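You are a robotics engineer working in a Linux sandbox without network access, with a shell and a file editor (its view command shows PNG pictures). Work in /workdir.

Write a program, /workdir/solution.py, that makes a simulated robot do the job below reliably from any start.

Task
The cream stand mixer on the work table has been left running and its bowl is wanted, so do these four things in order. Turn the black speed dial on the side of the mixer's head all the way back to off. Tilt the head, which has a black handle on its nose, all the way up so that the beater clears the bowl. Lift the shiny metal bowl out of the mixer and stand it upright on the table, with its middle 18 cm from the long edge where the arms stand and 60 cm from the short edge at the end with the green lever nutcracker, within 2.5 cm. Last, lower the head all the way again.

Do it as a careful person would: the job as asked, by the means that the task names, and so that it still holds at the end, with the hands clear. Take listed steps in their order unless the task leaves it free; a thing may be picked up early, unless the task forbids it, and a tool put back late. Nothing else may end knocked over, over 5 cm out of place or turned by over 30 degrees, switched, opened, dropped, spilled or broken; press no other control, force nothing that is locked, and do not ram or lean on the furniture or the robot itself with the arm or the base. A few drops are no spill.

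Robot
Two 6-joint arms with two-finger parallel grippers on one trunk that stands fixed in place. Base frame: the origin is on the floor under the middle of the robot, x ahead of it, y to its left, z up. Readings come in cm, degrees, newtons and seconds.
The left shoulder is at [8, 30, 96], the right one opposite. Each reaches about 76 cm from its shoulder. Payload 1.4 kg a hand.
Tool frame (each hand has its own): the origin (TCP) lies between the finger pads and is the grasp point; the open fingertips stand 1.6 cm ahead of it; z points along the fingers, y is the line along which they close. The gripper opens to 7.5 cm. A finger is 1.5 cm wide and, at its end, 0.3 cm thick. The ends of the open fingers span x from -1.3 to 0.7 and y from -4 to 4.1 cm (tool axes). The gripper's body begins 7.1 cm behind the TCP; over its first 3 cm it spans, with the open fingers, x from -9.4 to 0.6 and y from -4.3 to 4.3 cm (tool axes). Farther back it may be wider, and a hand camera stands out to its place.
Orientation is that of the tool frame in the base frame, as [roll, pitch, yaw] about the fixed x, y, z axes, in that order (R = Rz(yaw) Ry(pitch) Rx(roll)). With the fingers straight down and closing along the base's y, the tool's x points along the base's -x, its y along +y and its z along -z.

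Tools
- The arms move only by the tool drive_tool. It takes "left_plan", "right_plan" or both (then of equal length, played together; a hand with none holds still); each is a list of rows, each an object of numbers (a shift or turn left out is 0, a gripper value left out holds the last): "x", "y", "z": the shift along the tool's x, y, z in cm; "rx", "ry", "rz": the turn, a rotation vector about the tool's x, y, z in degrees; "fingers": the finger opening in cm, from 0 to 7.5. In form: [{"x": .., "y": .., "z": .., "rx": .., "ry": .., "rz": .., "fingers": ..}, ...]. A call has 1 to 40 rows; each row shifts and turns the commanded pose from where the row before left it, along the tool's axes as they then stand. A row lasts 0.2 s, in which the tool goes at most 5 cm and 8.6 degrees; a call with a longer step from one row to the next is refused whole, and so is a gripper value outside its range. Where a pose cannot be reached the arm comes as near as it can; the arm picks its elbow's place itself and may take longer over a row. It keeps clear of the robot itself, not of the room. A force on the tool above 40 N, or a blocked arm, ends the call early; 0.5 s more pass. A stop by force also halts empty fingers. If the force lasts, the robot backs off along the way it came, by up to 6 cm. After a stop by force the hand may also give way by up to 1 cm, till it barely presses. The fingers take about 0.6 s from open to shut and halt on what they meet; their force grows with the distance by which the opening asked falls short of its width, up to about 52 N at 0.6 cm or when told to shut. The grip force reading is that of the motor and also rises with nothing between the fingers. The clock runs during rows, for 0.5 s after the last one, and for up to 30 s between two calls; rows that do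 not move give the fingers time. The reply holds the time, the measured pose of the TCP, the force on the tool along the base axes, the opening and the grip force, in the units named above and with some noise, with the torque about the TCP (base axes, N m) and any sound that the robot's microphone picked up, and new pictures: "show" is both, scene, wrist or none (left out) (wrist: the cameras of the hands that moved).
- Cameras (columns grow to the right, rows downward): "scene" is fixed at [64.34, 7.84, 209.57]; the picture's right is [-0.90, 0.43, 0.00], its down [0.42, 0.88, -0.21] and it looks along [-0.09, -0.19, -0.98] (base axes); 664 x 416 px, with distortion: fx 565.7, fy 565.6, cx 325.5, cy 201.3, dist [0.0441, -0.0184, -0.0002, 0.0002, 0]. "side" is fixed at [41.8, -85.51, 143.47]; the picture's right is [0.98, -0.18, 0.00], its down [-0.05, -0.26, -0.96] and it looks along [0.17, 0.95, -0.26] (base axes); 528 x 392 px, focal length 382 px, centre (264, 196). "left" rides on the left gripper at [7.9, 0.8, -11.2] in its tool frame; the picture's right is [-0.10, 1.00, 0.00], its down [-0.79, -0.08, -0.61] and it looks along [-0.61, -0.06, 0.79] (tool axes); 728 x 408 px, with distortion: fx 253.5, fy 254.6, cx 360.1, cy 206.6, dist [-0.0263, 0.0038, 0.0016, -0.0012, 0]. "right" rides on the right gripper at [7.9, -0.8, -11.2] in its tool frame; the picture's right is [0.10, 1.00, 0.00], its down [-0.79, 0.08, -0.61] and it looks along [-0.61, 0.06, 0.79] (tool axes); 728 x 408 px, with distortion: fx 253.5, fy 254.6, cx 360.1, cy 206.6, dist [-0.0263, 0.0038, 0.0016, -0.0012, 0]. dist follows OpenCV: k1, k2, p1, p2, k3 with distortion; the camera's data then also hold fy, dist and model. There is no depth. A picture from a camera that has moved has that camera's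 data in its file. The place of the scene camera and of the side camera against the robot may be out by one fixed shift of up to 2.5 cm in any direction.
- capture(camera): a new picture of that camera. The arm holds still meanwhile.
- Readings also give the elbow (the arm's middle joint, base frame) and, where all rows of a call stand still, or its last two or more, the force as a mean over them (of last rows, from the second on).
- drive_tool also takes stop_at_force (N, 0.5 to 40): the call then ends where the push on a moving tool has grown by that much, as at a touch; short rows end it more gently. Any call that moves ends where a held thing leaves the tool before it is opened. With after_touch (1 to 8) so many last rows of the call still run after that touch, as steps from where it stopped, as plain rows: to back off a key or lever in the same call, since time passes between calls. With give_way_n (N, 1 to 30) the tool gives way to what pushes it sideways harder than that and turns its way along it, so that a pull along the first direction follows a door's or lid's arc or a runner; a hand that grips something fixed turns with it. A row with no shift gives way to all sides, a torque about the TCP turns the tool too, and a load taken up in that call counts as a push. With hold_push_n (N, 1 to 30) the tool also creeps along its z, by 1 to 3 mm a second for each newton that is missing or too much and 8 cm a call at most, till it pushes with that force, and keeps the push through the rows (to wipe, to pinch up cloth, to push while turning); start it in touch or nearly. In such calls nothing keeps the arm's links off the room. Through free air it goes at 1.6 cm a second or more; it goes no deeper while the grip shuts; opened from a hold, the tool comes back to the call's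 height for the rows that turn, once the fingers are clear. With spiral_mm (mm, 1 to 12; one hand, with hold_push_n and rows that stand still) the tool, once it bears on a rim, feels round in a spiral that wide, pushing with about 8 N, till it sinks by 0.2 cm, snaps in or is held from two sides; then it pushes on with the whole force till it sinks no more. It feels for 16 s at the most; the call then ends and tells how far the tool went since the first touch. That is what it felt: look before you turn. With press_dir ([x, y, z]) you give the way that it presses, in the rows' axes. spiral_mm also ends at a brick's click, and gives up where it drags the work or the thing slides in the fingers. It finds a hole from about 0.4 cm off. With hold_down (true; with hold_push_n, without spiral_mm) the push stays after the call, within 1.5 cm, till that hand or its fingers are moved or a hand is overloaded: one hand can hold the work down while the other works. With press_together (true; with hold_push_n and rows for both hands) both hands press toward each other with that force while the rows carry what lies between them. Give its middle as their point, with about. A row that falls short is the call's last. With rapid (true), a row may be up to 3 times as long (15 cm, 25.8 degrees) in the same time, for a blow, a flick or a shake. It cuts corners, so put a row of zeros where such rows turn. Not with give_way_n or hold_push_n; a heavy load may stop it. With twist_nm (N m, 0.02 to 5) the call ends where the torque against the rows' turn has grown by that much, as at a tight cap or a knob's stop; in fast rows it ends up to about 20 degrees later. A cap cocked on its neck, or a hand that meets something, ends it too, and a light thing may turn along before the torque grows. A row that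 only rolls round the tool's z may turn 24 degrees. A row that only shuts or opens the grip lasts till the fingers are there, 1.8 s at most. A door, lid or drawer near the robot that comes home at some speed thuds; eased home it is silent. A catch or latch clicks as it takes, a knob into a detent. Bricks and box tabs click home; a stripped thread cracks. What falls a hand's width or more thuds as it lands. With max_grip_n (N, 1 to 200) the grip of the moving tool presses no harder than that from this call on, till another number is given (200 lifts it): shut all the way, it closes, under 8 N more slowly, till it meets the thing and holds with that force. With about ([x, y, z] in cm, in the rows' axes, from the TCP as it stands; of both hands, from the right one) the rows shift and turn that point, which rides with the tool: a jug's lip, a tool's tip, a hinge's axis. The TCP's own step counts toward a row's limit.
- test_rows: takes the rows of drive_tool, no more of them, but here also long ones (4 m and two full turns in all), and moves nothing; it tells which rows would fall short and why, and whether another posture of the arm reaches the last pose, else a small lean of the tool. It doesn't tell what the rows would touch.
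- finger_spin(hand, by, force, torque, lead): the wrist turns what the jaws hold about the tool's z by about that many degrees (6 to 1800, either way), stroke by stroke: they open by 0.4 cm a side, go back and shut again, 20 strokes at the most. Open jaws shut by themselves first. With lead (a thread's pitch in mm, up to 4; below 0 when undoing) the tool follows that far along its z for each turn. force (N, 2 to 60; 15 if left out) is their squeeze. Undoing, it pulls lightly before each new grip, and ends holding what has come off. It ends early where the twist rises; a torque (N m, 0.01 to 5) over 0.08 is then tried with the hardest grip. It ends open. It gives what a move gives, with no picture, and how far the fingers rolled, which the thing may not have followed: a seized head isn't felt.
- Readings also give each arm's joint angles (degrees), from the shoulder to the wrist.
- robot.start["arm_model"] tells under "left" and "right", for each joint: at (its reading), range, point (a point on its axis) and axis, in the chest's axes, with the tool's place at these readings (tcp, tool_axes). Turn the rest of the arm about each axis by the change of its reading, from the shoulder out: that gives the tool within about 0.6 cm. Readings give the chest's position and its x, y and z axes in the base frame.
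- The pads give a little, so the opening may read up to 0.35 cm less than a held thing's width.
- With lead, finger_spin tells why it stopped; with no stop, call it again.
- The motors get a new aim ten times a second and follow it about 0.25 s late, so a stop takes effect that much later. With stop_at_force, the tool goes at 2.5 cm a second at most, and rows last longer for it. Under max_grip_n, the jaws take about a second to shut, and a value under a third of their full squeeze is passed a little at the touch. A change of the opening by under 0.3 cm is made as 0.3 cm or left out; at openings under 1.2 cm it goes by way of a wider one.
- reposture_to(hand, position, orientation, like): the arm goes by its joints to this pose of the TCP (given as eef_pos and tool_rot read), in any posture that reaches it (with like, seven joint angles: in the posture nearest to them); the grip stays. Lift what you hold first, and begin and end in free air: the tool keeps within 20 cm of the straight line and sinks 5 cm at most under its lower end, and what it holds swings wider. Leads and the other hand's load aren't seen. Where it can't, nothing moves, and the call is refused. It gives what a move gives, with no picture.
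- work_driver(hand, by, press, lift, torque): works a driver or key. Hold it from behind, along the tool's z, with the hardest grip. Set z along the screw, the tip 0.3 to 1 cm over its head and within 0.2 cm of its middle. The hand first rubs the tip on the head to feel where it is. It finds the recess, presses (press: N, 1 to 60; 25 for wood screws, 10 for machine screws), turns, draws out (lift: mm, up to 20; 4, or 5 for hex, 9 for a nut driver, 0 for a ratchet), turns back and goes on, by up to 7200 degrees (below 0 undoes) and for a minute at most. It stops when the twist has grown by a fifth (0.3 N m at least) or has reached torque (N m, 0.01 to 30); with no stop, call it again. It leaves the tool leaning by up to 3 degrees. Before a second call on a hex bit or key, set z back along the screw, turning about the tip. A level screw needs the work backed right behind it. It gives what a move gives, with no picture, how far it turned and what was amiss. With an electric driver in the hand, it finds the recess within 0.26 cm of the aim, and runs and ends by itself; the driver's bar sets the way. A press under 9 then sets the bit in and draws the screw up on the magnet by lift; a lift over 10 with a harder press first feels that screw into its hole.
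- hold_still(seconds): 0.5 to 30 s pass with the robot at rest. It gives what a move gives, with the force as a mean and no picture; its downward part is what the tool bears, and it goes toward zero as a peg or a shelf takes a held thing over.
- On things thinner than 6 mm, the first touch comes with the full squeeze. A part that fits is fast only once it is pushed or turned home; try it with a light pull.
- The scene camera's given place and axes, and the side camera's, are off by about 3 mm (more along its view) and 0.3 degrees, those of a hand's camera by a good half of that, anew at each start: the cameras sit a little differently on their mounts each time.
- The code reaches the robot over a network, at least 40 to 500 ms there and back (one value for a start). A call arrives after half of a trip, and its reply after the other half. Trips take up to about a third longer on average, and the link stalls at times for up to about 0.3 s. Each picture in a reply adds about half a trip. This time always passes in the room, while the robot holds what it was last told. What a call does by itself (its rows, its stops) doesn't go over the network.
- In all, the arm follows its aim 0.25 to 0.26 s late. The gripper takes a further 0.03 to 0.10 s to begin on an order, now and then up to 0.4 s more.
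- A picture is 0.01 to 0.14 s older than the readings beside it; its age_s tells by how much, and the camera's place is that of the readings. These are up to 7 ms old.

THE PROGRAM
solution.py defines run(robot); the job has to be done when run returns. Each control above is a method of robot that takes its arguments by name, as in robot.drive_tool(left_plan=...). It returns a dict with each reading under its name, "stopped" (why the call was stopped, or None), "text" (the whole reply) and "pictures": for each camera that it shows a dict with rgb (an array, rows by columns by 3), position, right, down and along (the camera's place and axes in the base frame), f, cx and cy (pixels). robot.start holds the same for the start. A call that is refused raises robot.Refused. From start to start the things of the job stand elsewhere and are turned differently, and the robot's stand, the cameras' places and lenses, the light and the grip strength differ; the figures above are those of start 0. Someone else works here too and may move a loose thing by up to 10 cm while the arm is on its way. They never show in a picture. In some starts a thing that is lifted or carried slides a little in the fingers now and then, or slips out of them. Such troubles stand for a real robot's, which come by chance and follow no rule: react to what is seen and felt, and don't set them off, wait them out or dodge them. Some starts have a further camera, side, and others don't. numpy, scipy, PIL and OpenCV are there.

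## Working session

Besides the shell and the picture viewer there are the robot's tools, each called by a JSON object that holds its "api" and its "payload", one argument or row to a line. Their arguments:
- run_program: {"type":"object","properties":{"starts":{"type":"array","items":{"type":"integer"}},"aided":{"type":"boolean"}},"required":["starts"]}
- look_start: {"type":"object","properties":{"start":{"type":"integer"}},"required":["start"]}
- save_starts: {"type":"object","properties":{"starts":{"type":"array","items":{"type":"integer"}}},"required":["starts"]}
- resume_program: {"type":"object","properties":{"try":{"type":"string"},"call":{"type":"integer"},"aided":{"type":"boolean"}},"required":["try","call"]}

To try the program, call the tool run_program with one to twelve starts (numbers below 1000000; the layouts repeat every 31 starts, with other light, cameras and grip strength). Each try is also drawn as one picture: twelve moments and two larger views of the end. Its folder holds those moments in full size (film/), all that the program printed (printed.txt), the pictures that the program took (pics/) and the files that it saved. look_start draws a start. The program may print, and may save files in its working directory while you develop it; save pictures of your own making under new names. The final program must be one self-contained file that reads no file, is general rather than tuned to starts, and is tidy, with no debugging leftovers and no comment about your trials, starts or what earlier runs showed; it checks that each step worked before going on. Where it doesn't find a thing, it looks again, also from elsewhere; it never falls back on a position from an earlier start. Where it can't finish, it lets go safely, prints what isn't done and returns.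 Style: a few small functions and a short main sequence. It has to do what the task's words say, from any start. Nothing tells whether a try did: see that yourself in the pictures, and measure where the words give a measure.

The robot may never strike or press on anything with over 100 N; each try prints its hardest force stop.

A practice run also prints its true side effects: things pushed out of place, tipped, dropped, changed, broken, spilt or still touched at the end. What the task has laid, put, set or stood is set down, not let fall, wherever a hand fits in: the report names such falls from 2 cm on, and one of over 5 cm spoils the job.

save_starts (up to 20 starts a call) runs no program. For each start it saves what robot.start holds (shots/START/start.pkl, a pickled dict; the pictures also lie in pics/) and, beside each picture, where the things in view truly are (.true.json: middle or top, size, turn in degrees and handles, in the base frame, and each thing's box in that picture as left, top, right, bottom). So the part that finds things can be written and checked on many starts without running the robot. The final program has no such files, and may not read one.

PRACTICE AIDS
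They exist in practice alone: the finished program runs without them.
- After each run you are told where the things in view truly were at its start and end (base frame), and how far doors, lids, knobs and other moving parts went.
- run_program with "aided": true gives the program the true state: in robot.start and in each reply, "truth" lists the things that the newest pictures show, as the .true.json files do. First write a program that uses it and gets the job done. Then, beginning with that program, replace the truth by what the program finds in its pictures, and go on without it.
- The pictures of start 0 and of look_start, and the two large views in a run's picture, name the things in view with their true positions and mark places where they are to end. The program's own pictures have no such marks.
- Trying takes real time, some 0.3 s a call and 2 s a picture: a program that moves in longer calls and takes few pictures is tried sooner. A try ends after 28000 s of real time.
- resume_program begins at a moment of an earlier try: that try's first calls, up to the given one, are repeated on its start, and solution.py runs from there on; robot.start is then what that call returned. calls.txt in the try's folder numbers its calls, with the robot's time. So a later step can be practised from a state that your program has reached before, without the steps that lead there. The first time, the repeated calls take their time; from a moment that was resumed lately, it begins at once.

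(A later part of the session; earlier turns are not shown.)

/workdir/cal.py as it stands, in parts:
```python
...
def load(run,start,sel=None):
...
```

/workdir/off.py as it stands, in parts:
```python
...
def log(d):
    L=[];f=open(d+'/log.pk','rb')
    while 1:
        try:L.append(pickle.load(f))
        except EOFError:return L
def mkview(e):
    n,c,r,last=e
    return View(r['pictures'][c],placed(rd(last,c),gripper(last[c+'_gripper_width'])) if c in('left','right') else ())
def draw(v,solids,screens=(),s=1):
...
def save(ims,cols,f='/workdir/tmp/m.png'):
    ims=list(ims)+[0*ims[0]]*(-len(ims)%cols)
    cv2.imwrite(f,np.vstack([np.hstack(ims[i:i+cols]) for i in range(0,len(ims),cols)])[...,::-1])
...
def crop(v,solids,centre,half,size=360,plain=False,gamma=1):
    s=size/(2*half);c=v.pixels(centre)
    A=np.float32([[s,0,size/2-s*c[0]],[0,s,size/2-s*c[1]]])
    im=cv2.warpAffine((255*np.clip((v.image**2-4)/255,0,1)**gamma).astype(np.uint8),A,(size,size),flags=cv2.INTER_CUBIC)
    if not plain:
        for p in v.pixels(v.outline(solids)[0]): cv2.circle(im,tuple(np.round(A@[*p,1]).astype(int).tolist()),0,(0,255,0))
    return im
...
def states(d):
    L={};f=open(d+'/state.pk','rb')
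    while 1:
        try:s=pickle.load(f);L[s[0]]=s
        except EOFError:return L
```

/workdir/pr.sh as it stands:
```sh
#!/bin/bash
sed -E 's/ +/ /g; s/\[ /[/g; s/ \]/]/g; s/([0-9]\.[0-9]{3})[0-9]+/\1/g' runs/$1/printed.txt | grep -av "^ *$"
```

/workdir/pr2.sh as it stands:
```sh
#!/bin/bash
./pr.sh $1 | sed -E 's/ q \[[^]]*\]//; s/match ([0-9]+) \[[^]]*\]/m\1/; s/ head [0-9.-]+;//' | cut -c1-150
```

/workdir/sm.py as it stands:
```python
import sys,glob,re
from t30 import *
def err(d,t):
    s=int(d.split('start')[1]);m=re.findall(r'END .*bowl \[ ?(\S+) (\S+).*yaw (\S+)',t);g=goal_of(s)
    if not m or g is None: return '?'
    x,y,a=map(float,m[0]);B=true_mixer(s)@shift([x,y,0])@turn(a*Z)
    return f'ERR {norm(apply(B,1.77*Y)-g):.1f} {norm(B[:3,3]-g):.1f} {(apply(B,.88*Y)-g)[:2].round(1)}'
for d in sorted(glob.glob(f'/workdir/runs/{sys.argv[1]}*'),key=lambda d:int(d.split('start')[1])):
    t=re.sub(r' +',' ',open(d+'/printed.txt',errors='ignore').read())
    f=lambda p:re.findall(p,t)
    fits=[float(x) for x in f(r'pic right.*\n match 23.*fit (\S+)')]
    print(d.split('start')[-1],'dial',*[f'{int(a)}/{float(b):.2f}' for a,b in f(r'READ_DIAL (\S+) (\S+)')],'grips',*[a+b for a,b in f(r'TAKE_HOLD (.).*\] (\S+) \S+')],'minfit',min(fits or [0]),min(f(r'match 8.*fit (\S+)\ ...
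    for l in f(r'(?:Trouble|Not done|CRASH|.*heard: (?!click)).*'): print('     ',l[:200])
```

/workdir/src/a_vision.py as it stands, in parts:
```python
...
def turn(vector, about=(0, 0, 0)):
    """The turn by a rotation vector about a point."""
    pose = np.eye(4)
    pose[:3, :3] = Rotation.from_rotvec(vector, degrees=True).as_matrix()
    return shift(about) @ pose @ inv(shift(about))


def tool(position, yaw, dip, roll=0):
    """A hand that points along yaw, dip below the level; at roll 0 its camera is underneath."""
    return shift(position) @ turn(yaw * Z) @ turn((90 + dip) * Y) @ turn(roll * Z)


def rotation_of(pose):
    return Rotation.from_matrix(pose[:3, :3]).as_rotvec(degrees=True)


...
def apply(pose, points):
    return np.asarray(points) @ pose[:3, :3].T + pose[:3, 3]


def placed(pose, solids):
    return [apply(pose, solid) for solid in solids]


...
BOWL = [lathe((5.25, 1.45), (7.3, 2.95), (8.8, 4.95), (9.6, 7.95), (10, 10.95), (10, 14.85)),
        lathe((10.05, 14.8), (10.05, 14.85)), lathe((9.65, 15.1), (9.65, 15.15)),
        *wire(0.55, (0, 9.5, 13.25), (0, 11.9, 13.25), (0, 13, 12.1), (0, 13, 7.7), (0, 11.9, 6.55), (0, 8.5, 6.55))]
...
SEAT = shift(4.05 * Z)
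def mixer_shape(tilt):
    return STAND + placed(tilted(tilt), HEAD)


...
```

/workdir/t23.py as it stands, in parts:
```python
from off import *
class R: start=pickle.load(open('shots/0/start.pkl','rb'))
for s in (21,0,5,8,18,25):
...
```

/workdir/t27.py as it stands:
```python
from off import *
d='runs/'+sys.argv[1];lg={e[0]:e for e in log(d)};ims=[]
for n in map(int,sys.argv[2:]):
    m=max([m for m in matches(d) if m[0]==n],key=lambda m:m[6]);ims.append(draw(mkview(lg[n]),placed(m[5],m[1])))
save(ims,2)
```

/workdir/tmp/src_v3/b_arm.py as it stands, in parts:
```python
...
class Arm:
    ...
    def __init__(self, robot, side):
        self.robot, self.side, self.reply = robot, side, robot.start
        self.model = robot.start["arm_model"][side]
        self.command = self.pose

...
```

```bash
cd /workdir; python3 sm.py 027 | sed -E 's/dial.*minfit//; s/head.*tilt 0//'; ./pr2.sh 027_start42 | sed -n '/Done: tilt/,/Done: stand/p' | grep -av "^ m" | grep -av "w 5\.[45]" | grep -av "pic right" | cut -c1-125
```

```text
42  0.179 0.199 miss 26.7 1.5 0.0 0.7 0.6 top 50.0 t 386 |  ERR 1.5 1.5 [ 0.6 -1.1]
      Trouble: the head is not at its stop
      Trouble: the head is not at its stop
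      Trouble: the fingers missed their hold
43  0.182 0.235 miss 40.3 0.5 0.4 0.4 top 50.0 t 212 |  ERR 1.0 1.1 [-0.2  0.6]
44  0.181 0.178 miss 36.9 35.8 35.9 1.0 0.2 0.7 0.7 top 50.0 t 277 |  ?
      Trouble: the bowl slid in the fingers
45  0.148 0.17 miss 28.0 0.3 0.5 0.4 top 50.0 t 237 |  ERR 1.2 0.6 [-0.2 -0.2]
46  0.166 0.158 miss 28.6 1.0 0.3 0.6 0.6 top 50.0 t 265 |  ERR 1.5 0.3 [-0.5 -0.3]
47  0.184 0.189 miss 24.9 0.7 0.1 0.3 0.4 top 50.0 t 231 |  ERR 1.5 0.5 [-0.3 -0.6]
48  0.175 0.183 miss 35.5 1.4 0.9 0.6 1.0 1.0 top 50.0 t 275 |  ERR 2.2 0.5 [-1.2 -0.6]
49  0.184 0.168 miss 31.2 0.6 0.2 0.0 0.0 top 50.0 t 227 |  ERR 1.1 0.8 [-0.3  0.1]
52  0.158 0.178 miss 38.7 0.7 0.3 0.7 0.7 top 50.0 t 221 |  ERR 1.6 0.3 [-0.7 -0.2]
58  0.196 0.198 miss 37.3 0.9 0.2 0.3 0.2 top 50.0 t 217 |  ?
67  0.201 0.209 miss 23.8 0.6 0.4 0.6 0.6 top 49.9 t 228 |  ERR 0.3 1.5 [0.4 0.5]
70  0.188 0.175 miss 40.5 1.0 0.3 0.6 0.6 top 49.7 t 235 |  ERR 1.6 0.3 [-0.7 -0.2]
Done: tilt the head up
 [59] pic scene head 50.0
 [60] pic left head 50.0
WATCH_BOWL [-1.3 0.2 4.1] -4.9 miss 26.7
 [62] pic left head 50.0
WATCH_BOWL [-1.4 0.2 4.] -5.7 miss 26.7
 [73] r 147 at [56.6 -12.1 94.9] err [-0.6 -0.3 -0.6] [0 1 0] F [-4 -1 0] w 0.81 
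TAKE_HOLD right [-0. 0. 0.08] [0. 0. 0.] 0.81 53.5
 [74] r 150 at [56.2 -12.4 97.1] err [-1.7 -0.8 -8.5] [-4 15 -2] F [2 1 -8] w 0.78 
 [75] r 151 at [56.5 -8.2 96.7] err [-2.2 -1.1 -8.] [-5 14 -1] F [-6 -2 -8] w 0.78 
 [76] r 153 at [56.4 -4.4 96.6] err [-2. -1.3 -8.] [-6 14 -1] F [-6 -4 -6] w 0.78 
 [77] r 155 at [56.3 -0.8 96.8] err [-1.9 -1.6 -8.2] [-7 13 -1] F [-10 -4 -7] w 0.78 
 [78] r 156 at [56.1 3.3 96.7] err [-1.8 -1.4 -8.5] [-8 12 0] F [-4 -2 -5] w 0.78 
 [79] r 158 at [56. 7.1 96.8] err [-1.7 -1.5 -8.7] [-9 12 0] F [-7 -5 -6] w 0.78 
 [80] r 159 at [56. 8.5 94.5] err [-1.9 -1.8 -9.6] [-10 14 0] F [-6 -4 -5] w 0.78 
 [81] r 160 at [56.1 10. 92.7] err [-2. -1.9 -9.4] [-11 13 0] F [-12 -8 -4] w 0.78 
 [82] r 162 at [56.6 15.6 93.] err [-1.6 -1.6 -9.] [-11 11 1] F [-7 -8 -6] w 0.78 
 [83] r 164 at [56.5 15.7 92.6] err [-1.5 -1.3 -8.] [-10 10 1] F [0 1 -4] w 0.78 
 [84] r 167 at [56.7 15.7 92.1] err [0. 0.1 1.7] [1 -1 0] F [-9 -8 3] w 0.78 
SET_DOWN asked [16.3 -19.2 0.] felt [16.3 -19.6 1.5]
 [85] pic left bowl [16.2 -19.8 0.4] yaw -15.0 tilt 4
WATCH_BOWL [15.7 -20.5 -0.] -12.4 miss 1.5
 [86] r 173 at [55. 15.1 92.9] err [-1.4 -1.3 -11.] [-12 12 1] F [4 4 -8] w 0.78 
 [87] r 176 at [55.4 15.4 92.] err [0.1 0.2 1.7] [1 -1 0] F [-8 -8 1] w 0.78 
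SET_DOWN asked [16.3 -19.2 0.] felt [16.3 -19.7 1.5]
 [88] pic left bowl [16.9 -18.6 0.4] yaw -15.0 tilt 4
WATCH_BOWL [16.4 -19.2 0.] -9.7 miss 0.0
 [89] r 180 at [55.4 15.4 92.2] err [-0. 0. 0.1] [0 0 0] F [-3 -4 -2] w 0.78 
 [94] pic left bowl [16.7 -18.5 -0.] yaw -15.0 tilt 0
WATCH_BOWL [16.9 -18.8 0.] -15.3 miss 0.7
Done: stand the bowl on the table
```

```bash
cd /workdir && ./pr2.sh 027_start42 | sed -n '/Done: turn/,/Done: tilt/p' | sed -n '/TAKE_HOLD/,$p' | cut -c1-125; echo; ./pr2.sh 027_start42 | sed -n '/Done: stand/,$p' | grep -av "w 5\.[45]" | grep -av "pic right" | grep -av "m23" | cut -c1-125; python3 - <<'E'
from off import *
last=None
for n,c,r,_ in log('runs/027_start42'):
    for t in r['truth']:
        if t['name']=='stand mixer' and (t['centre'],t['yaw'])!=last: last=(t['centre'],t['yaw']);print(n,last)
E
```

```text
TAKE_HOLD right [-0.18 0.33 -0.06] [-1. -0. -0.] 1.74 26.6
 [41] r 88 at [55.7 0.3 109.9] err [0.3 1.3 -6.8] [-7 8 2] F [-12 -6 -8] w 1.61 
 [42] r 90 at [55.8 0.2 110.2] err [0.5 2.5 -9.7] [-10 13 3] F [-14 -5 -10] w 1.58 
 [43] r 91 at [55.8 0. 110.6] err [1.2 3.6 -12.5] [-12 17 4] F [-10 -1 -12] w 1.58 
 [44] r 92 at [56.4 -0.7 114.2] err [2.5 4.2 -11.9] [-12 18 5] F [-3 0 -9] w 1.71 
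 [45] r 94 at [57.4 -1.7 117.5] err [2.2 4.6 -11.2] [-11 16 7] F [-3 1 -8] w 1.67 
 [46] r 95 at [58.6 -2.9 120.5] err [1.7 5. -10.2] [-9 14 8] F [-7 0 -10] w 1.64 
 [47] r 96 at [59.9 -4.3 123.2] err [1.2 5.3 -9.1] [-8 13 9] F [1 6 -6] w 1.61 
 [48] r 97 at [61.2 -5.7 125.2] err [0.5 5.8 -8.3] [-7 12 10] F [-5 6 -8] w 1.58 
 [49] r 98 at [62.7 -7.2 127.1] err [0.1 6.3 -7.4] [-6 11 11] F [-7 4 -11] w 1.58 
 [50] r 100 at [64.3 -8.8 128.9] err [-0.3 6.6 -6.2] [-5 9 12] F [-6 6 -8] w 1.58 
 [51] r 101 at [66.2 -10.8 130.5] err [-0.7 6.8 -4.7] [-4 7 13] F [-15 5 -13] w 1.55 
 [52] r 103 at [66.6 -10.9 130.4] err [-2.8 9. -4.] [-4 9 18] F [-15 6 -7] w 1.46 
 [53] pic left head 50.0
 m13 d [0.2 -0.2 -0.3] [-0.5 -0.4 -0.] fit 0.168
WATCH_TILT 50.0
 [54] r 108 at [66.3 -10.3 130.4] err [-0.3 0.7 -0.] [-1 -1 2] F [6 0 4] w 1.36 
 [55] r 109 at [66.7 -10.6 129.9] err [0.1 0.3 -0.4] [-1 0 1] F [5 2 3] w 5.55 
 [56] r 111 at [59.6 -17.5 128.4] err [0.4 -0.1 -0.6] [0 1 0] F [6 0 4] w 5.55 
 [57] pic left head 50.0
 m13 d [0.3 -0.3 1.3] [1.7 1.7 0.] fit 0.174
WATCH_TILT 50.0
Done: tilt the head up

Done: stand the bowl on the table
 [95] pic scene bowl [16.7 -18.5 -0.] yaw -15.0 tilt 0
 m15 d [-0. -0. 0.] [0. 0. 0.] fit 0.234
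 m15 d [-0. -0. 0.] [0. 0. 0.] fit 0.233
 [96] pic left bowl [16.7 -18.5 -0.] yaw -15.0 tilt 0
 m13 d [0.3 -0.4 1.5] [2. 1.9 0.] fit 0.181
WATCH_TILT 50.0
 [107] r 217 at [66.4 -9.7 130.4] err [-0.3 0.1 0.2] [-1 -1 1] F [-2 -2 0] w 1.8 
TAKE_HOLD right [-0.05 0.28 0.08] [-1. -1. -1.] 1.8 30.2
 [108] r 219 at [64.4 -7.6 128.6] err [0.2 -2. 2.4] [-1 -5 -2] F [5 -2 7] w 1.74 
 [109] r 220 at [62.6 -5.8 126.6] err [0.1 -1.9 2.7] [0 -4 -1] F [1 -4 3] w 1.74 
 [110] r 221 at [61. -4.1 124.3] err [0. -1.6 3.] [0 -4 -1] F [3 -3 5] w 1.74 
 [111] r 223 at [59.5 -2.7 121.7] err [-0.1 -1.5 3.1] [0 -5 -1] F [-2 -5 4] w 1.74 
 [112] r 224 at [58.1 -1.3 118.6] err [-0.3 -1. 2.8] [0 -4 -1] F [-5 -4 5] w 1.71 
 [113] r 226 at [57. -0.3 115.5] err [-0.2 -0.8 2.6] [0 -4 0] F [-5 -5 5] w 1.71 
 [114] r 227 at [56.1 0.5 112.1] err [-0.3 -0.5 2.2] [0 -3 0] F [-6 -4 4] w 1.71 
 [115] r 228 at [55.6 0.9 109.5] err [-0.2 -0.4 2.6] [0 -4 -1] F [0 -1 5] w 1.74 heard: click
 [116] r 230 at [55.4 0.9 109.3] err [-0.2 -0.5 5.6] [3 -7 -1] F [3 2 9] w 1.86 
 [117] pic left bowl [16.9 -18.5 -0.] yaw -15.0 tilt 0
 m13 d [-0.9 0.9 0.2] [2.1 2. 0.] fit 0.277
WATCH_TILT 1.8
 [118] r 233 at [55.4 0.9 109.1] err [-0.1 -0.6 8.8] [6 -12 -1] F [7 4 13] w 1.89 
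 [119] pic left bowl [16.9 -18.5 -0.] yaw -15.0 tilt 0
 m13 d [-1. 1. 0.3] [2.4 2.3 0.] fit 0.267
WATCH_TILT 1.9
 [120] r 237 at [55.1 0.8 108.9] err [-0.2 -0.8 12.] [9 -17 -1] F [6 3 15] w 1.86 
 [121] pic left bowl [16.9 -18.5 -0.] yaw -15.0 tilt 0
 m13 d [-0.7 0.6 0.7] [1.4 1.4 0.] fit 0.235
WATCH_TILT 0.0
 [122] r 242 at [54.9 0.4 109.4] err [-0.2 -0.4 0.5] [0 -1 -1] F [-2 -2 0] w 1.74 
 [125] pic left bowl [16.9 -18.5 -0.] yaw -15.0 tilt 0
 m13 d [-0.6 0.6 -0.2] [1.4 1.3 0.] fit 0.344
WATCH_TILT 1.9
Trouble: the head is not at its stop
 [126] pic scene bowl [16.9 -18.5 -0.] yaw -15.0 tilt 0
 m15 d [-0.4 0.4 0.] [0. 0. -0.2] fit 0.338
 m15 d [-0.4 0.4 0.] [0. 0. -0.2] fit 0.339
 [127] pic left bowl [16.9 -18.5 -0.] yaw -15.0 tilt 0
 m13 d [-0.1 0.1 -0.9] [0.1 0.1 0.] fit 0.337
WATCH_TILT 2.1
 [138] r 275 at [55.6 0.3 109.6] err [0. -0.2 -0.2] [-1 0 0] F [-2 -2 1] w 1.8 
TAKE_HOLD right [0.08 0.52 -0.02] [-1. -0. -0.] 1.8 26.2
 [139] r 276 at [55.2 0.3 109.2] err [-0.3 -0.8 6.7] [3 -10 -2] F [4 2 11] w 1.8 
 [140] pic left bowl [16.9 -18.5 -0.] yaw -15.0 tilt 0
 m13 d [-0.3 0.2 -0.6] [0.6 0.6 0.] fit 0.301
WATCH_TILT 2.1
 [141] r 279 at [55. 0.2 109.] err [-0.2 -1.1 9.8] [6 -15 -2] F [6 2 14] w 1.77 
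 [142] pic left bowl [16.9 -18.5 -0.] yaw -15.0 tilt 0
 m13 d [-0.3 0.3 -0.5] [0.9 0.9 0.] fit 0.296
WATCH_TILT 2.0
 [143] r 282 at [54.7 0.1 108.6] err [-0. -1.1 12.7] [9 -20 -2] F [4 0 14] w 1.71 
 [144] pic left bowl [16.9 -18.5 -0.] yaw -15.0 tilt 0
 m13 d [-0.1 0.1 0.1] [0.2 0.2 0.] fit 0.281
WATCH_TILT 0.3
 [145] r 287 at [54.4 -0.4 109.2] err [-0.3 -0.5 0.7] [0 -2 -1] F [-6 -2 0] w 1.52 
 [148] pic left bowl [16.9 -18.5 -0.] yaw -15.0 tilt 0
 m13 d [-0.5 0.5 -0.1] [1.4 1.4 0.] fit 0.328
WATCH_TILT 2.0
Trouble: the head is not at its stop
 [149] pic scene bowl [16.9 -18.5 -0.] yaw -15.0 tilt 0
 m15 d [-0. 0. 0.] [0. 0. -0.] fit 0.337
 m15 d [-0. 0. 0.] [0. 0. -0.] fit 0.337
 [150] pic left bowl [16.9 -18.5 -0.] yaw -15.0 tilt 0
 m13 d [-0. 0. -0.9] [0. 0. 0.] fit 0.335
WATCH_TILT 2.0
 [168] r 332 at [57.6 1.6 110.6] err [3. 3.7 -6.2] [-7 8 0] F [-6 -3 0] w 2.01 
Trouble: the fingers missed their hold
 [169] r 334 at [59.6 3.6 110.1] err [2. 1.9 -0.5] [-3 -1 -2] F [-23 -15 0] w 1.77 
 [172] pic scene bowl [16.4 -18.5 -0.] yaw -15.0 tilt 0
 m15 d [0.6 1. 0.] [0. 0. -3.1] fit 0.352
 m15 d [0.6 1. 0.] [0. -0. -3.1] fit 0.355
 [173] pic left bowl [16.4 -18.5 -0.] yaw -15.0 tilt 0
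 m13 d [-0.1 0. -0.9] [0. 0. 0.] fit 0.327
WATCH_TILT 2.0
 [190] r 373 at [56.4 1.5 109.7] err [2.4 2.8 1.1] [0 -4 -1] F [0 1 -1] w 1.74 
TAKE_HOLD right [0.04 0.47 -0.26] [-1. -0. 0.] 1.74 24.9
 [191] r 375 at [57.4 3.4 109.3] err [1.1 1. 6.9] [4 -15 -3] F [-20 -13 4] w 2.05 
 [192] pic left bowl [16. -18.5 -0.] yaw -15.0 tilt 0
 m13 d [0.9 0.4 -0.4] [-0.6 -0.5 -0.] fit 0.24
WATCH_TILT 0.3
 [193] r 379 at [59.2 5.2 109.9] err [1.7 1.8 0.6] [-1 -6 -3] F [-24 -15 -4] w 2.26 
 [196] pic left bowl [15.2 -18.4 -0.] yaw -15.0 tilt 0
 m13 d [-0.5 -0.3 -0.1] [0.1 0.1 0.] fit 0.197
WATCH_TILT 0.1
Done: lower the head
 [198] pic scene bowl [15.2 -18.4 -0.] yaw -15.0 tilt 0; goal [15.13 -17.82 0.]
 m15 d [2. 2.4 0.] [0. -0. -8.3] fit 0.346
 m15 d [2. 2.4 0.] [0. -0. -8.4] fit 0.344
 [199] pic left bowl [15.2 -18.4 -0.] yaw -15.0 tilt 0
 m8 d [0. 0. -0.] [0. -0. 0.6] fit 0.255
WATCH_BOWL [18.2 -11.2 0.] -3.2 miss 0.6
Done: see that the bowl is still in its place
END bowl [15.2 -18.4 -0.] yaw -15.0 tilt 0 ERR 1.3 0.6
0 ([69.0, -9.3, 91.2], -135.0)
172 ([69.3, -8.5, 91.2], -138.0)
192 ([69.6, -7.6, 91.2], -142.0)
196 ([70.2, -6.4, 91.2], -147.0)
```

```bash
cd /workdir && ./pr.sh 027_start42 | sed -n '1,14p' | cut -c1-150;  ./pr.sh 027_start42 | grep -aB2 WATCH_TILT | head -3; ./pr.sh 027_start42 | sed -n '/\[150\]/,/\[196\]/p' | sed -E 's/match ([0-9]+) \[[^]]*\]/m\1/' | grep -av "pic " | cut -c1-170
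```

```text
start head -0.0; dial 60.0
 [1] l 3 at [31. 44. 111.8] err [0. -0. -0.2] [0 0 0] F [-2 -3 -6] w 7.5 q [-34 -2 75 85 72 -38] 
 [2] r 4 at [35.9 -37.9 96.8] err [-0.1 0.1 -0.2] [0 1 -1] F [4 0 2] w 7.5 q [-17 -9 117 43 82 -14] 
 [3] pic scene head -0.0; dial 60.0
 match 23 [63.7 -4.8 80.9] d [-0.4 0.3 0.9] [0. 0. 0.] fit 0.293
 [4] l 9 at [31. 43.9 112.] err [-0. -0.1 -0.] [0 0 0] F [-1 -1 -2] w 0.0 q [-34 -2 75 85 72 -38] 
 [5] l 10 at [31. 43.9 112.] err [-0. -0.1 -0.] [0 0 0] F [-1 -1 -2] w 0.0 q [-34 -2 75 85 72 -38] 
 [6] pic left head -0.0; dial 60.0
 match 23 [63.5 -4.6 77.8] d [-0.2 0.2 -2.2] [1.7 1. -0.8] fit 0.259
 match 23 [63.5 -4.6 77.8] d [-0.2 0.2 -2.2] [1.7 1. -1.] fit 0.253
 match 23 [63.5 -4.5 77.8] d [-0.2 0.3 -2.2] [1.7 1. -1.] fit 0.253
FIND_GOAL [16.37 -18.39 0.]
Done: find the mixer and the bowl's place
 [7] pic scene head -0.0; dial 60.0
 [29] pic left head -0.0
 match 13 [63.4 -4.5 77.8] d [-0.1 0.1 0.] [0.2 0.1 0.] fit 0.347
WATCH_TILT 0.2
 m13 d [-0. 0. -0.9] [0. 0. 0.] fit 0.335
WATCH_TILT 2.0
 [151] r 303 at [48.2 -14. 110.7] err [1.9 2.9 1.1] [1 -5 -1] F [6 1 -1] w 5.49 q [20 -2 144 -62 74 -88] 
 m23 d [0.5 -0.9 -0.6] [-0.9 0.7 -1.4] fit 0.242
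 [153] r 306 at [50.6 -4.6 108.5] err [2.1 2.6 1.5] [1 -5 -1] F [-4 -3 1] w 5.49 q [30 24 132 -87 75 -86] 
 [154] r 307 at [50.6 -4.6 108.5] err [2.1 2.6 1.5] [1 -5 -1] F [-3 -2 1] w 5.49 q [30 24 132 -87 75 -86] 
 m23 d [-0.4 0.4 0.2] [0.8 -0.2 -0.] fit 0.235
 [156] r 312 at [54.1 -0.6 110.7] err [1.9 2.3 2.4] [1 -6 -1] F [-4 -3 0] w 5.49 q [32 31 117 -82 78 -86] 
 [157] r 313 at [52.2 -2.5 107.3] err [2.5 2.9 1.3] [1 -5 -1] F [5 3 -4] w 5.49 q [31 28 126 -82 77 -84] 
 [158] r 314 at [51.8 -3.2 108.5] err [2.3 2.8 1.2] [1 -5 -1] F [3 2 -2] w 5.49 q [30 25 128 -82 75 -84] 
 m23 d [0.2 -0.2 0.2] [-0.2 -0.3 0.] fit 0.219
 [160] r 318 at [56.4 1.2 111.2] err [1.9 2.3 1.9] [1 -5 -1] F [-6 -5 0] w 5.49 q [33 34 108 -76 78 -86] 
 [161] r 320 at [54.3 -0.7 108.8] err [2.4 2.8 1.4] [1 -5 -1] F [2 2 0] w 5.49 q [32 30 118 -78 78 -85] 
 [162] r 320 at [54.1 -1.3 109.6] err [2.2 2.7 1.6] [1 -5 -1] F [4 2 -3] w 5.49 q [31 28 119 -77 76 -85] 
 m23 d [-0.1 0.2 0.1] [0.3 0. 0.9] fit 0.2
 [164] r 324 at [58.4 0.8 111.7] err [1.5 2.7 1.8] [1 -4 0] F [-11 -6 1] w 5.49 q [31 36 104 -72 77 -86] 
 [165] r 325 at [55.3 1.5 109.6] err [2.6 2.5 1.3] [1 -5 -2] F [7 2 -4] w 5.49 q [33 32 112 -74 76 -85] 
 [166] r 327 at [55.1 0.4 110.3] err [2.2 2.8 1.6] [1 -5 -1] F [4 2 -2] w 5.49 q [32 30 114 -74 76 -84] 
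 [167] r 329 at [57.2 1.3 111.8] err [2.7 3.4 -5.] [-5 6 0] F [-10 -5 -6] w 5.52 q [31 31 107 -65 75 -83] 
 [168] r 332 at [57.6 1.6 110.6] err [3. 3.7 -6.2] [-7 8 0] F [-6 -3 0] w 2.01 q [31 31 106 -63 74 -84] 
Trouble: the fingers missed their hold
 [169] r 334 at [59.6 3.6 110.1] err [2. 1.9 -0.5] [-3 -1 -2] F [-23 -15 0] w 1.77 q [32 36 98 -58 77 -88] 
 [170] r 335 at [59.9 3.8 111.7] err [2.4 2.2 1.1] [-1 -2 -2] F [-4 -3 0] w 5.49 q [32 37 96 -59 77 -86] 
 [171] r 337 at [53.3 -2.8 109.3] err [2.2 2.8 1.3] [1 -4 -1] F [4 4 -3] w 5.49 q [29 26 123 -79 73 -85] 
 m15 d [0.6 1. 0.] [0. 0. -3.1] fit 0.352
 m15 d [0.6 1. 0.] [0. -0. -3.1] fit 0.355
 m13 d [-0.1 0. -0.9] [0. 0. 0.] fit 0.327
WATCH_TILT 2.0
 [174] r 346 at [48.1 -12.3 110.9] err [1.7 2.8 1.1] [2 -5 -1] F [4 4 -1] w 5.49 q [26 -1 143 -61 82 -88] 
 m23 d [0.3 -0.5 -0.6] [-0.7 0.7 -1.3] fit 0.238
 [176] r 349 at [50.9 -3. 108.7] err [2. 2.3 1.7] [1 -5 -2] F [-6 -3 3] w 5.49 q [34 27 128 -88 83 -88] 
 [177] r 351 at [50.9 -2.9 108.8] err [2. 2.4 1.7] [1 -5 -2] F [-2 -3 3] w 5.49 q [34 27 128 -87 83 -88] 
 m23 d [-0.4 0.5 0.2] [0.7 -0.2 0.8] fit 0.215
 [179] r 354 at [54.9 0.8 110.9] err [1.9 2.2 2.5] [2 -6 -1] F [-5 -4 2] w 5.49 q [34 33 112 -79 82 -88] 
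 [180] r 356 at [52.8 -1. 107.2] err [2.4 2.8 1.1] [1 -5 -1] F [2 3 -1] w 5.49 q [34 29 123 -80 82 -86] 
 [181] r 357 at [52.6 -1.5 108.8] err [2.3 2.8 1.3] [1 -5 -1] F [2 3 -2] w 5.49 q [33 27 123 -79 81 -85] 
 m23 d [0.1 -0.2 0.1] [0.1 0.1 -0.3] fit 0.203
 [183] r 361 at [57.2 2.7 111.2] err [2. 2.3 1.8] [1 -4 -1] F [-5 -4 1] w 5.49 q [35 37 104 -73 83 -88] 
 [184] r 363 at [55. 0.8 108.8] err [2.3 2.9 1.2] [1 -5 -1] F [4 4 -1] w 5.49 q [34 32 114 -75 83 -86] 
 [185] r 364 at [54.9 0. 110.1] err [2.2 2.7 1.7] [1 -5 -1] F [4 4 -1] w 5.49 q [34 30 115 -74 82 -86] 
 m23 d [0.4 -0. 0.1] [-0.2 -0.9 0.4] fit 0.202
 [187] r 368 at [58.7 4. 111.3] err [2.2 2.1 1.4] [1 -3 -1] F [-7 -6 0] w 5.49 q [35 40 98 -69 83 -88] 
 [188] r 369 at [56.2 2.2 109.9] err [2.4 2.9 1.3] [1 -5 -1] F [4 3 -2] w 5.49 q [35 35 108 -73 82 -87] 
 [189] r 370 at [56.3 1.4 110.3] err [2.3 2.7 1.6] [1 -5 -1] F [1 2 -3] w 5.49 q [34 33 110 -72 81 -86] 
 [190] r 373 at [56.4 1.5 109.7] err [2.4 2.8 1.1] [0 -4 -1] F [0 1 -1] w 1.74 q [34 33 110 -70 81 -86] 
TAKE_HOLD right [0.04 0.47 -0.26] [-1. -0. 0.] 1.74 24.9
 [191] r 375 at [57.4 3.4 109.3] err [1.1 1. 6.9] [4 -15 -3] F [-20 -13 4] w 2.05 q [35 45 100 -81 82 -97] 
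 m13 d [0.9 0.4 -0.4] [-0.6 -0.5 -0.] fit 0.24
WATCH_TILT 0.3
 [193] r 379 at [59.2 5.2 109.9] err [1.7 1.8 0.6] [-1 -6 -3] F [-24 -15 -4] w 2.26 q [36 52 89 -80 84 -102] 
 [194] r 380 at [59.5 5.9 110.7] err [2. 2.6 1.4] [0 -5 -1] F [-4 -2 -2] w 5.46 q [36 52 86 -78 83 -100] 
 [195] r 382 at [53.7 0.2 106.2] err [2.6 3. 1.] [1 -5 -1] F [5 4 -4] w 5.46 q [34 38 118 -86 82 -100] 
```

```bash
cd /workdir && python3 t27.py 027_start42 6 150 192 60
```

```text
(no output)
```

View /workdir/tmp/m.png

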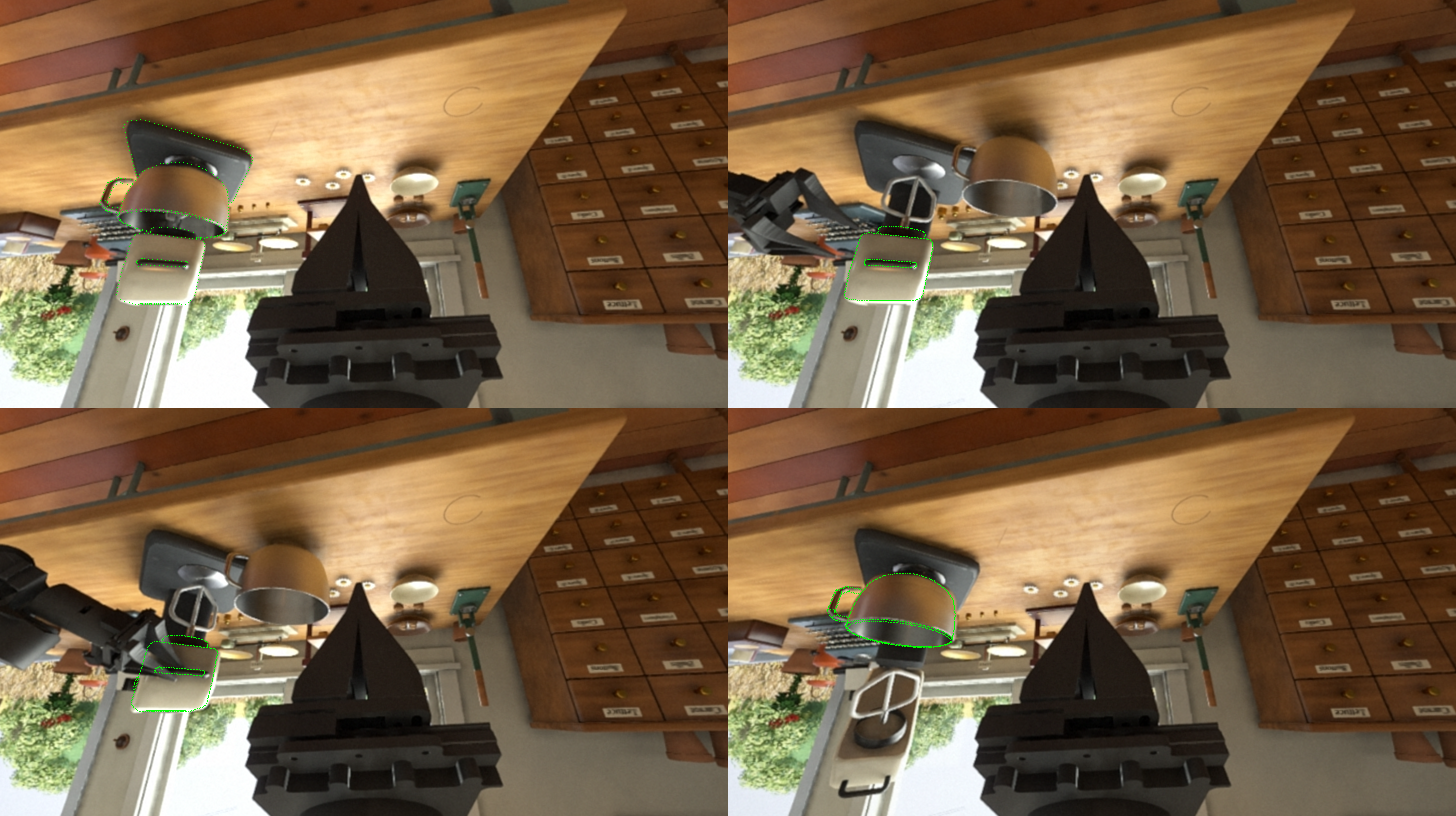

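```bash
cd /workdir && ./pr.sh 027_start42 | grep -aE "^ \[14[5-7]\]" | cut -c1-170; ./pr.sh 027_start42 | grep -a "match 15" | cut -c1-100 | head -10; python3 - <<'E'
from off import *
import collections,re
S=states('runs/027_start42')
for n in (145,146,147,151):
    print(n,[l for l in S[n][2][0][4]['text'].split('\n') if not l.startswith(('left_','right_','chest','t:'))],S[n][2][0][0][:3,3])
print(S[147][2][0][4].keys())
for e in log('runs/027_start42'):
    if e[1]=='left' and e[0] in(6,29,60,150): p=e[2]['pictures']['left'];print(e[0],p['position'],p['along'])
C=collections.Counter()
for d in glob.glob('runs/02[67]_*'):
    for n,s in states(d).items():
        for l in s[2][0][4].get('text','').split('\n'):
            if not l.startswith(('left_','right_','chest','t:')): C[re.sub(r'[\d.]+','#',l)[:250]]+=1
for k,v in C.most_common(12):print(v,k)
print(pickle.load(open('shots/0/start.pkl','rb'))['arm_model']['right']['range'])
E
```

```text
 [145] r 287 at [54.4 -0.4 109.2] err [-0.3 -0.5 0.7] [0 -2 -1] F [-6 -2 0] w 1.52 q [31 36 115 -86 74 -94] 
 [146] r 289 at [54.5 -0.5 109.2] err [-0.3 -0.6 0.7] [-1 -3 -2] F [-1 0 0] w 5.49 q [31 36 115 -86 74 -95] right hand out of reach, approached as far as the arm can: row
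 [147] r 290 at [51.3 -3.9 106.1] err [2.5 2.9 1.1] [1 -5 -1] F [4 3 -2] w 5.49 q [29 29 130 -88 73 -96] right hand out of reach, approached as far as the arm can: row 3 
 match 15 [63.7 -4.8 80.9] d [0. 0. 0.] [0. 0. -0.1] fit 0.362
 match 15 [63.7 -4.8 80.9] d [0. 0. 0.] [0. 0. -0.1] fit 0.361
 match 15 [63.7 -4.8 80.9] d [-0. 0. 0.] [0. 0. -0.] fit 0.359
 match 15 [63.7 -4.8 80.9] d [-0. 0. 0.] [0. 0. -0.] fit 0.357
 match 15 [63.8 -4.9 80.9] d [0.1 -0.1 0.] [0. 0. 0.2] fit 0.238
 match 15 [63.8 -4.9 80.9] d [0.1 -0.1 0.] [0. 0. 0.2] fit 0.237
 match 15 [63.8 -4.9 80.9] d [-0. -0. 0.] [0. 0. 0.] fit 0.234
 match 15 [63.8 -4.9 80.9] d [-0. -0. 0.] [0. 0. 0.] fit 0.233
 match 15 [63.4 -4.5 80.9] d [-0.4 0.4 0.] [0. 0. -0.2] fit 0.338
 match 15 [63.4 -4.5 80.9] d [-0.4 0.4 0.] [0. 0. -0.2] fit 0.339
145 ["right joints allow a turn about the tool's z of: [200.0, -20.0]"] [ 54.74   0.07 108.57]
146 ['right hand out of reach, approached as far as the arm can: row 1 (row 1: joint 4 at its end (1 is at the shoulder); short by 0.0 cm and 3.0 degrees)', "right joints allow a turn about the tool's z of: [200.0, -20.0]"] [ 54.74   0.07 108.57]
147 ['right hand out of reach, approached as far as the arm can: row 3 (row 3: joint 4 at its end (1 is at the shoulder); short by 1.4 cm and 1.0 degrees)', "right joints allow a turn about the tool's z of: [200.0, 0.0]"] [ 48.77  -6.82 105.01]
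151 ["right joints allow a turn about the tool's z of: [200.0, -30.0]"] [ 46.28 -16.87 109.64]
dict_keys(['stopped', 'text', 't', 'left_eef_pos', 'left_tool_rot', 'left_force', 'left_wrist_torque', 'left_gripper_width', 'left_gripper_force', 'left_joint angles', 'left_elbow', 'right_eef_pos', 'right_tool_rot', 'right_force', 'right_wrist_torque', 'right_gripper_width', 'right_gripper_force', 'right_joint angles', 'right_elbow', 'right hand out of reach, approached as far as the arm can', "right joints allow a turn about the tool's z of", 'chest position', 'chest axes', 'truth'])
6 [ 18.86  46.09 117.95] [ 0.9  -0.17 -0.4 ]
29 [ 18.86  46.09 117.95] [ 0.9  -0.17 -0.4 ]
60 [ 18.86  46.09 117.96] [ 0.9  -0.17 -0.4 ]
150 [ 18.86  46.09 117.96] [ 0.9  -0.17 -0.4 ]
2227 right joints allow a turn about the tool's z of: [#, -#]
48 heard: click
7 right joints allow a turn about the tool's z of: [#, #]
2 right hand out of reach, approached as far as the arm can: row # (row #: joint # at its end (# is at the shoulder); short by # cm and # degrees)
[[-148.0, 173.0], [-88.0, 118.0], [0.0, 0.0], [2.0, 175.0], [-88.0, 88.0], [2.0, 178.0], [-118.0, 118.0]]
```

```bash
cd /workdir && python3 - <<'E'
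from off import *
for d in sorted(glob.glob('runs/02[67]_*')):
    L=[e for e in log(d) if e[1]=='left' and e[0]>0]
    def g(e,sl): return np.float32(e[2]['pictures']['left']['rgb'].mean(2))[sl]
    o=[]
    for e in L[1:]:
        if norm(np.array(e[2]['pictures']['left']['position'])-L[0][2]['pictures']['left']['position'])>.3: break
        sl=np.s_[20:230,380:700];w=cv2.createHanningWindow((320,210),cv2.CV_32F)
        o.append((e[0],*cv2.phaseCorrelate(g(L[0],sl).copy(),g(e,sl).copy(),w)[0]))
    o=np.array(o);print(d[-7:],abs(o[:,1:]).max(0),o[:6].round(1).tolist() if abs(o[:,1:]).max()>1 else '')
E
```

```text
start25 [0.12 0.02] 
start28 [0.14 0.1 ] 
start29 [0.15 0.06] 
start30 [0.07 0.07] 
start31 [0.05 0.1 ] 
start32 [0.1  0.07] 
start34 [0.14 0.08] 
start35 [0.19 0.08] 
start37 [0.14 0.08] 
start38 [0.1  0.08] 
start40 [0.19 0.14] 
start41 [0.12 0.08] 
start42 [0.11 0.11] 
start43 [0.08 0.06] 
start44 [0.14 0.05] 
start45 [0.04 0.1 ] 
start46 [0.12 0.14] 
start47 [0.06 0.12] 
start48 [0.16 0.09] 
start49 [0.11 0.06] 
start52 [0.12 0.08] 
start58 [0.09 0.11] 
start67 [0.14 0.12] 
start70 [0.07 0.06] 
```

```bash
cd /workdir && python3 - <<'E'
from off import *
d='runs/027_start42';last=None
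for n,c,r,_ in log(d):
    T={t['name']:t for t in r['truth']}
    if c=='left' and n<160: print(n,T.get('stand mixer',{}).get('centre'),T.get('stand mixer head',{}).get('pivot'),T.get('stand mixer head',{}).get('now'),T.get('mixer bowl',{}).get('centre'))
S=states(d)
for n in (8,41,61,107,138): print(n,S[n][1]['watched'][:3,3],rotation_of(S[n][1]['watched']@turn(-135*Z)))
lg={e[0]:e for e in log(d)};ims=[]
for n,k,t in((29,41,0),(60,61,50),(125,107,0)):
    W=S[k][1]['watched'];v=mkview(lg[n]);ims.append(crop(v,placed(W,mixer_shape(t)+(placed(SEAT,BOWL) if n<100 else [])),apply(W,18*Z),110,520))
save(ims,3)
E
```

```text
0 [69.0, -9.3, 91.2] [78.5, -18.8, 103.2] -0.0 [62.8, -5.6, 91.6]
6 None [78.5, -18.8, 103.2] -0.0 [62.8, -5.6, 91.6]
29 [69.0, -9.3, 91.2] [78.5, -18.8, 103.2] -0.0 [62.8, -5.6, 91.6]
53 [69.0, -9.3, 91.2] [78.5, -18.8, 103.2] 50.0 [62.8, -5.6, 91.6]
57 [69.0, -9.3, 91.2] [78.5, -18.8, 103.2] 50.0 [62.8, -5.6, 91.6]
60 [69.0, -9.3, 91.2] [78.5, -18.8, 103.2] 50.0 [62.8, -5.6, 91.6]
62 [69.0, -9.3, 91.2] [78.5, -18.8, 103.2] 50.0 [62.8, -5.6, 91.6]
85 [69.0, -9.3, 91.2] [78.5, -18.8, 103.2] 50.0 [65.1, 20.2, 87.9]
88 [69.0, -9.3, 91.2] [78.5, -18.8, 103.2] 50.0 [63.8, 19.8, 87.9]
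94 [69.0, -9.3, 91.2] [78.5, -18.8, 103.2] 50.0 [63.8, 19.6, 87.5]
96 [69.0, -9.3, 91.2] [78.5, -18.8, 103.2] 50.0 [63.8, 19.6, 87.5]
117 [69.0, -9.3, 91.2] [78.6, -18.9, 103.2] -0.0 [63.8, 19.6, 87.5]
119 [69.0, -9.3, 91.2] [78.6, -18.9, 103.2] -0.0 [63.8, 19.6, 87.5]
121 [69.0, -9.3, 91.2] [78.6, -18.9, 103.2] -0.0 [63.8, 19.6, 87.5]
125 [69.0, -9.3, 91.2] [78.6, -18.9, 103.2] -0.0 [63.8, 19.6, 87.5]
127 [69.0, -9.3, 91.2] [78.6, -18.9, 103.2] -0.0 [63.8, 19.6, 87.5]
140 [69.0, -9.3, 91.2] [78.6, -18.9, 103.2] -0.0 [63.8, 19.6, 87.5]
142 [69.0, -9.3, 91.2] [78.6, -18.9, 103.2] -0.0 [63.8, 19.6, 87.5]
144 [69.0, -9.3, 91.2] [78.6, -18.9, 103.2] -0.0 [63.8, 19.6, 87.5]
148 [69.0, -9.3, 91.2] [78.6, -18.9, 103.2] -0.0 [63.8, 19.6, 87.5]
150 [69.0, -9.3, 91.2] [78.6, -18.9, 103.2] -0.0 [63.8, 19.6, 87.5]
8 [63.53 -4.56 77.77] [ 1.73  1.03 -0.91]
41 [63.53 -4.55 77.77] [ 1.73  1.03 -0.91]
61 [63.66 -4.69 77.77] [ 1.73  1.03 -0.74]
107 [63.66 -4.71 77.77] [ 1.73  1.03 -0.71]
138 [63.23 -4.26 77.79] [ 1.73  1.03 -0.86]
```

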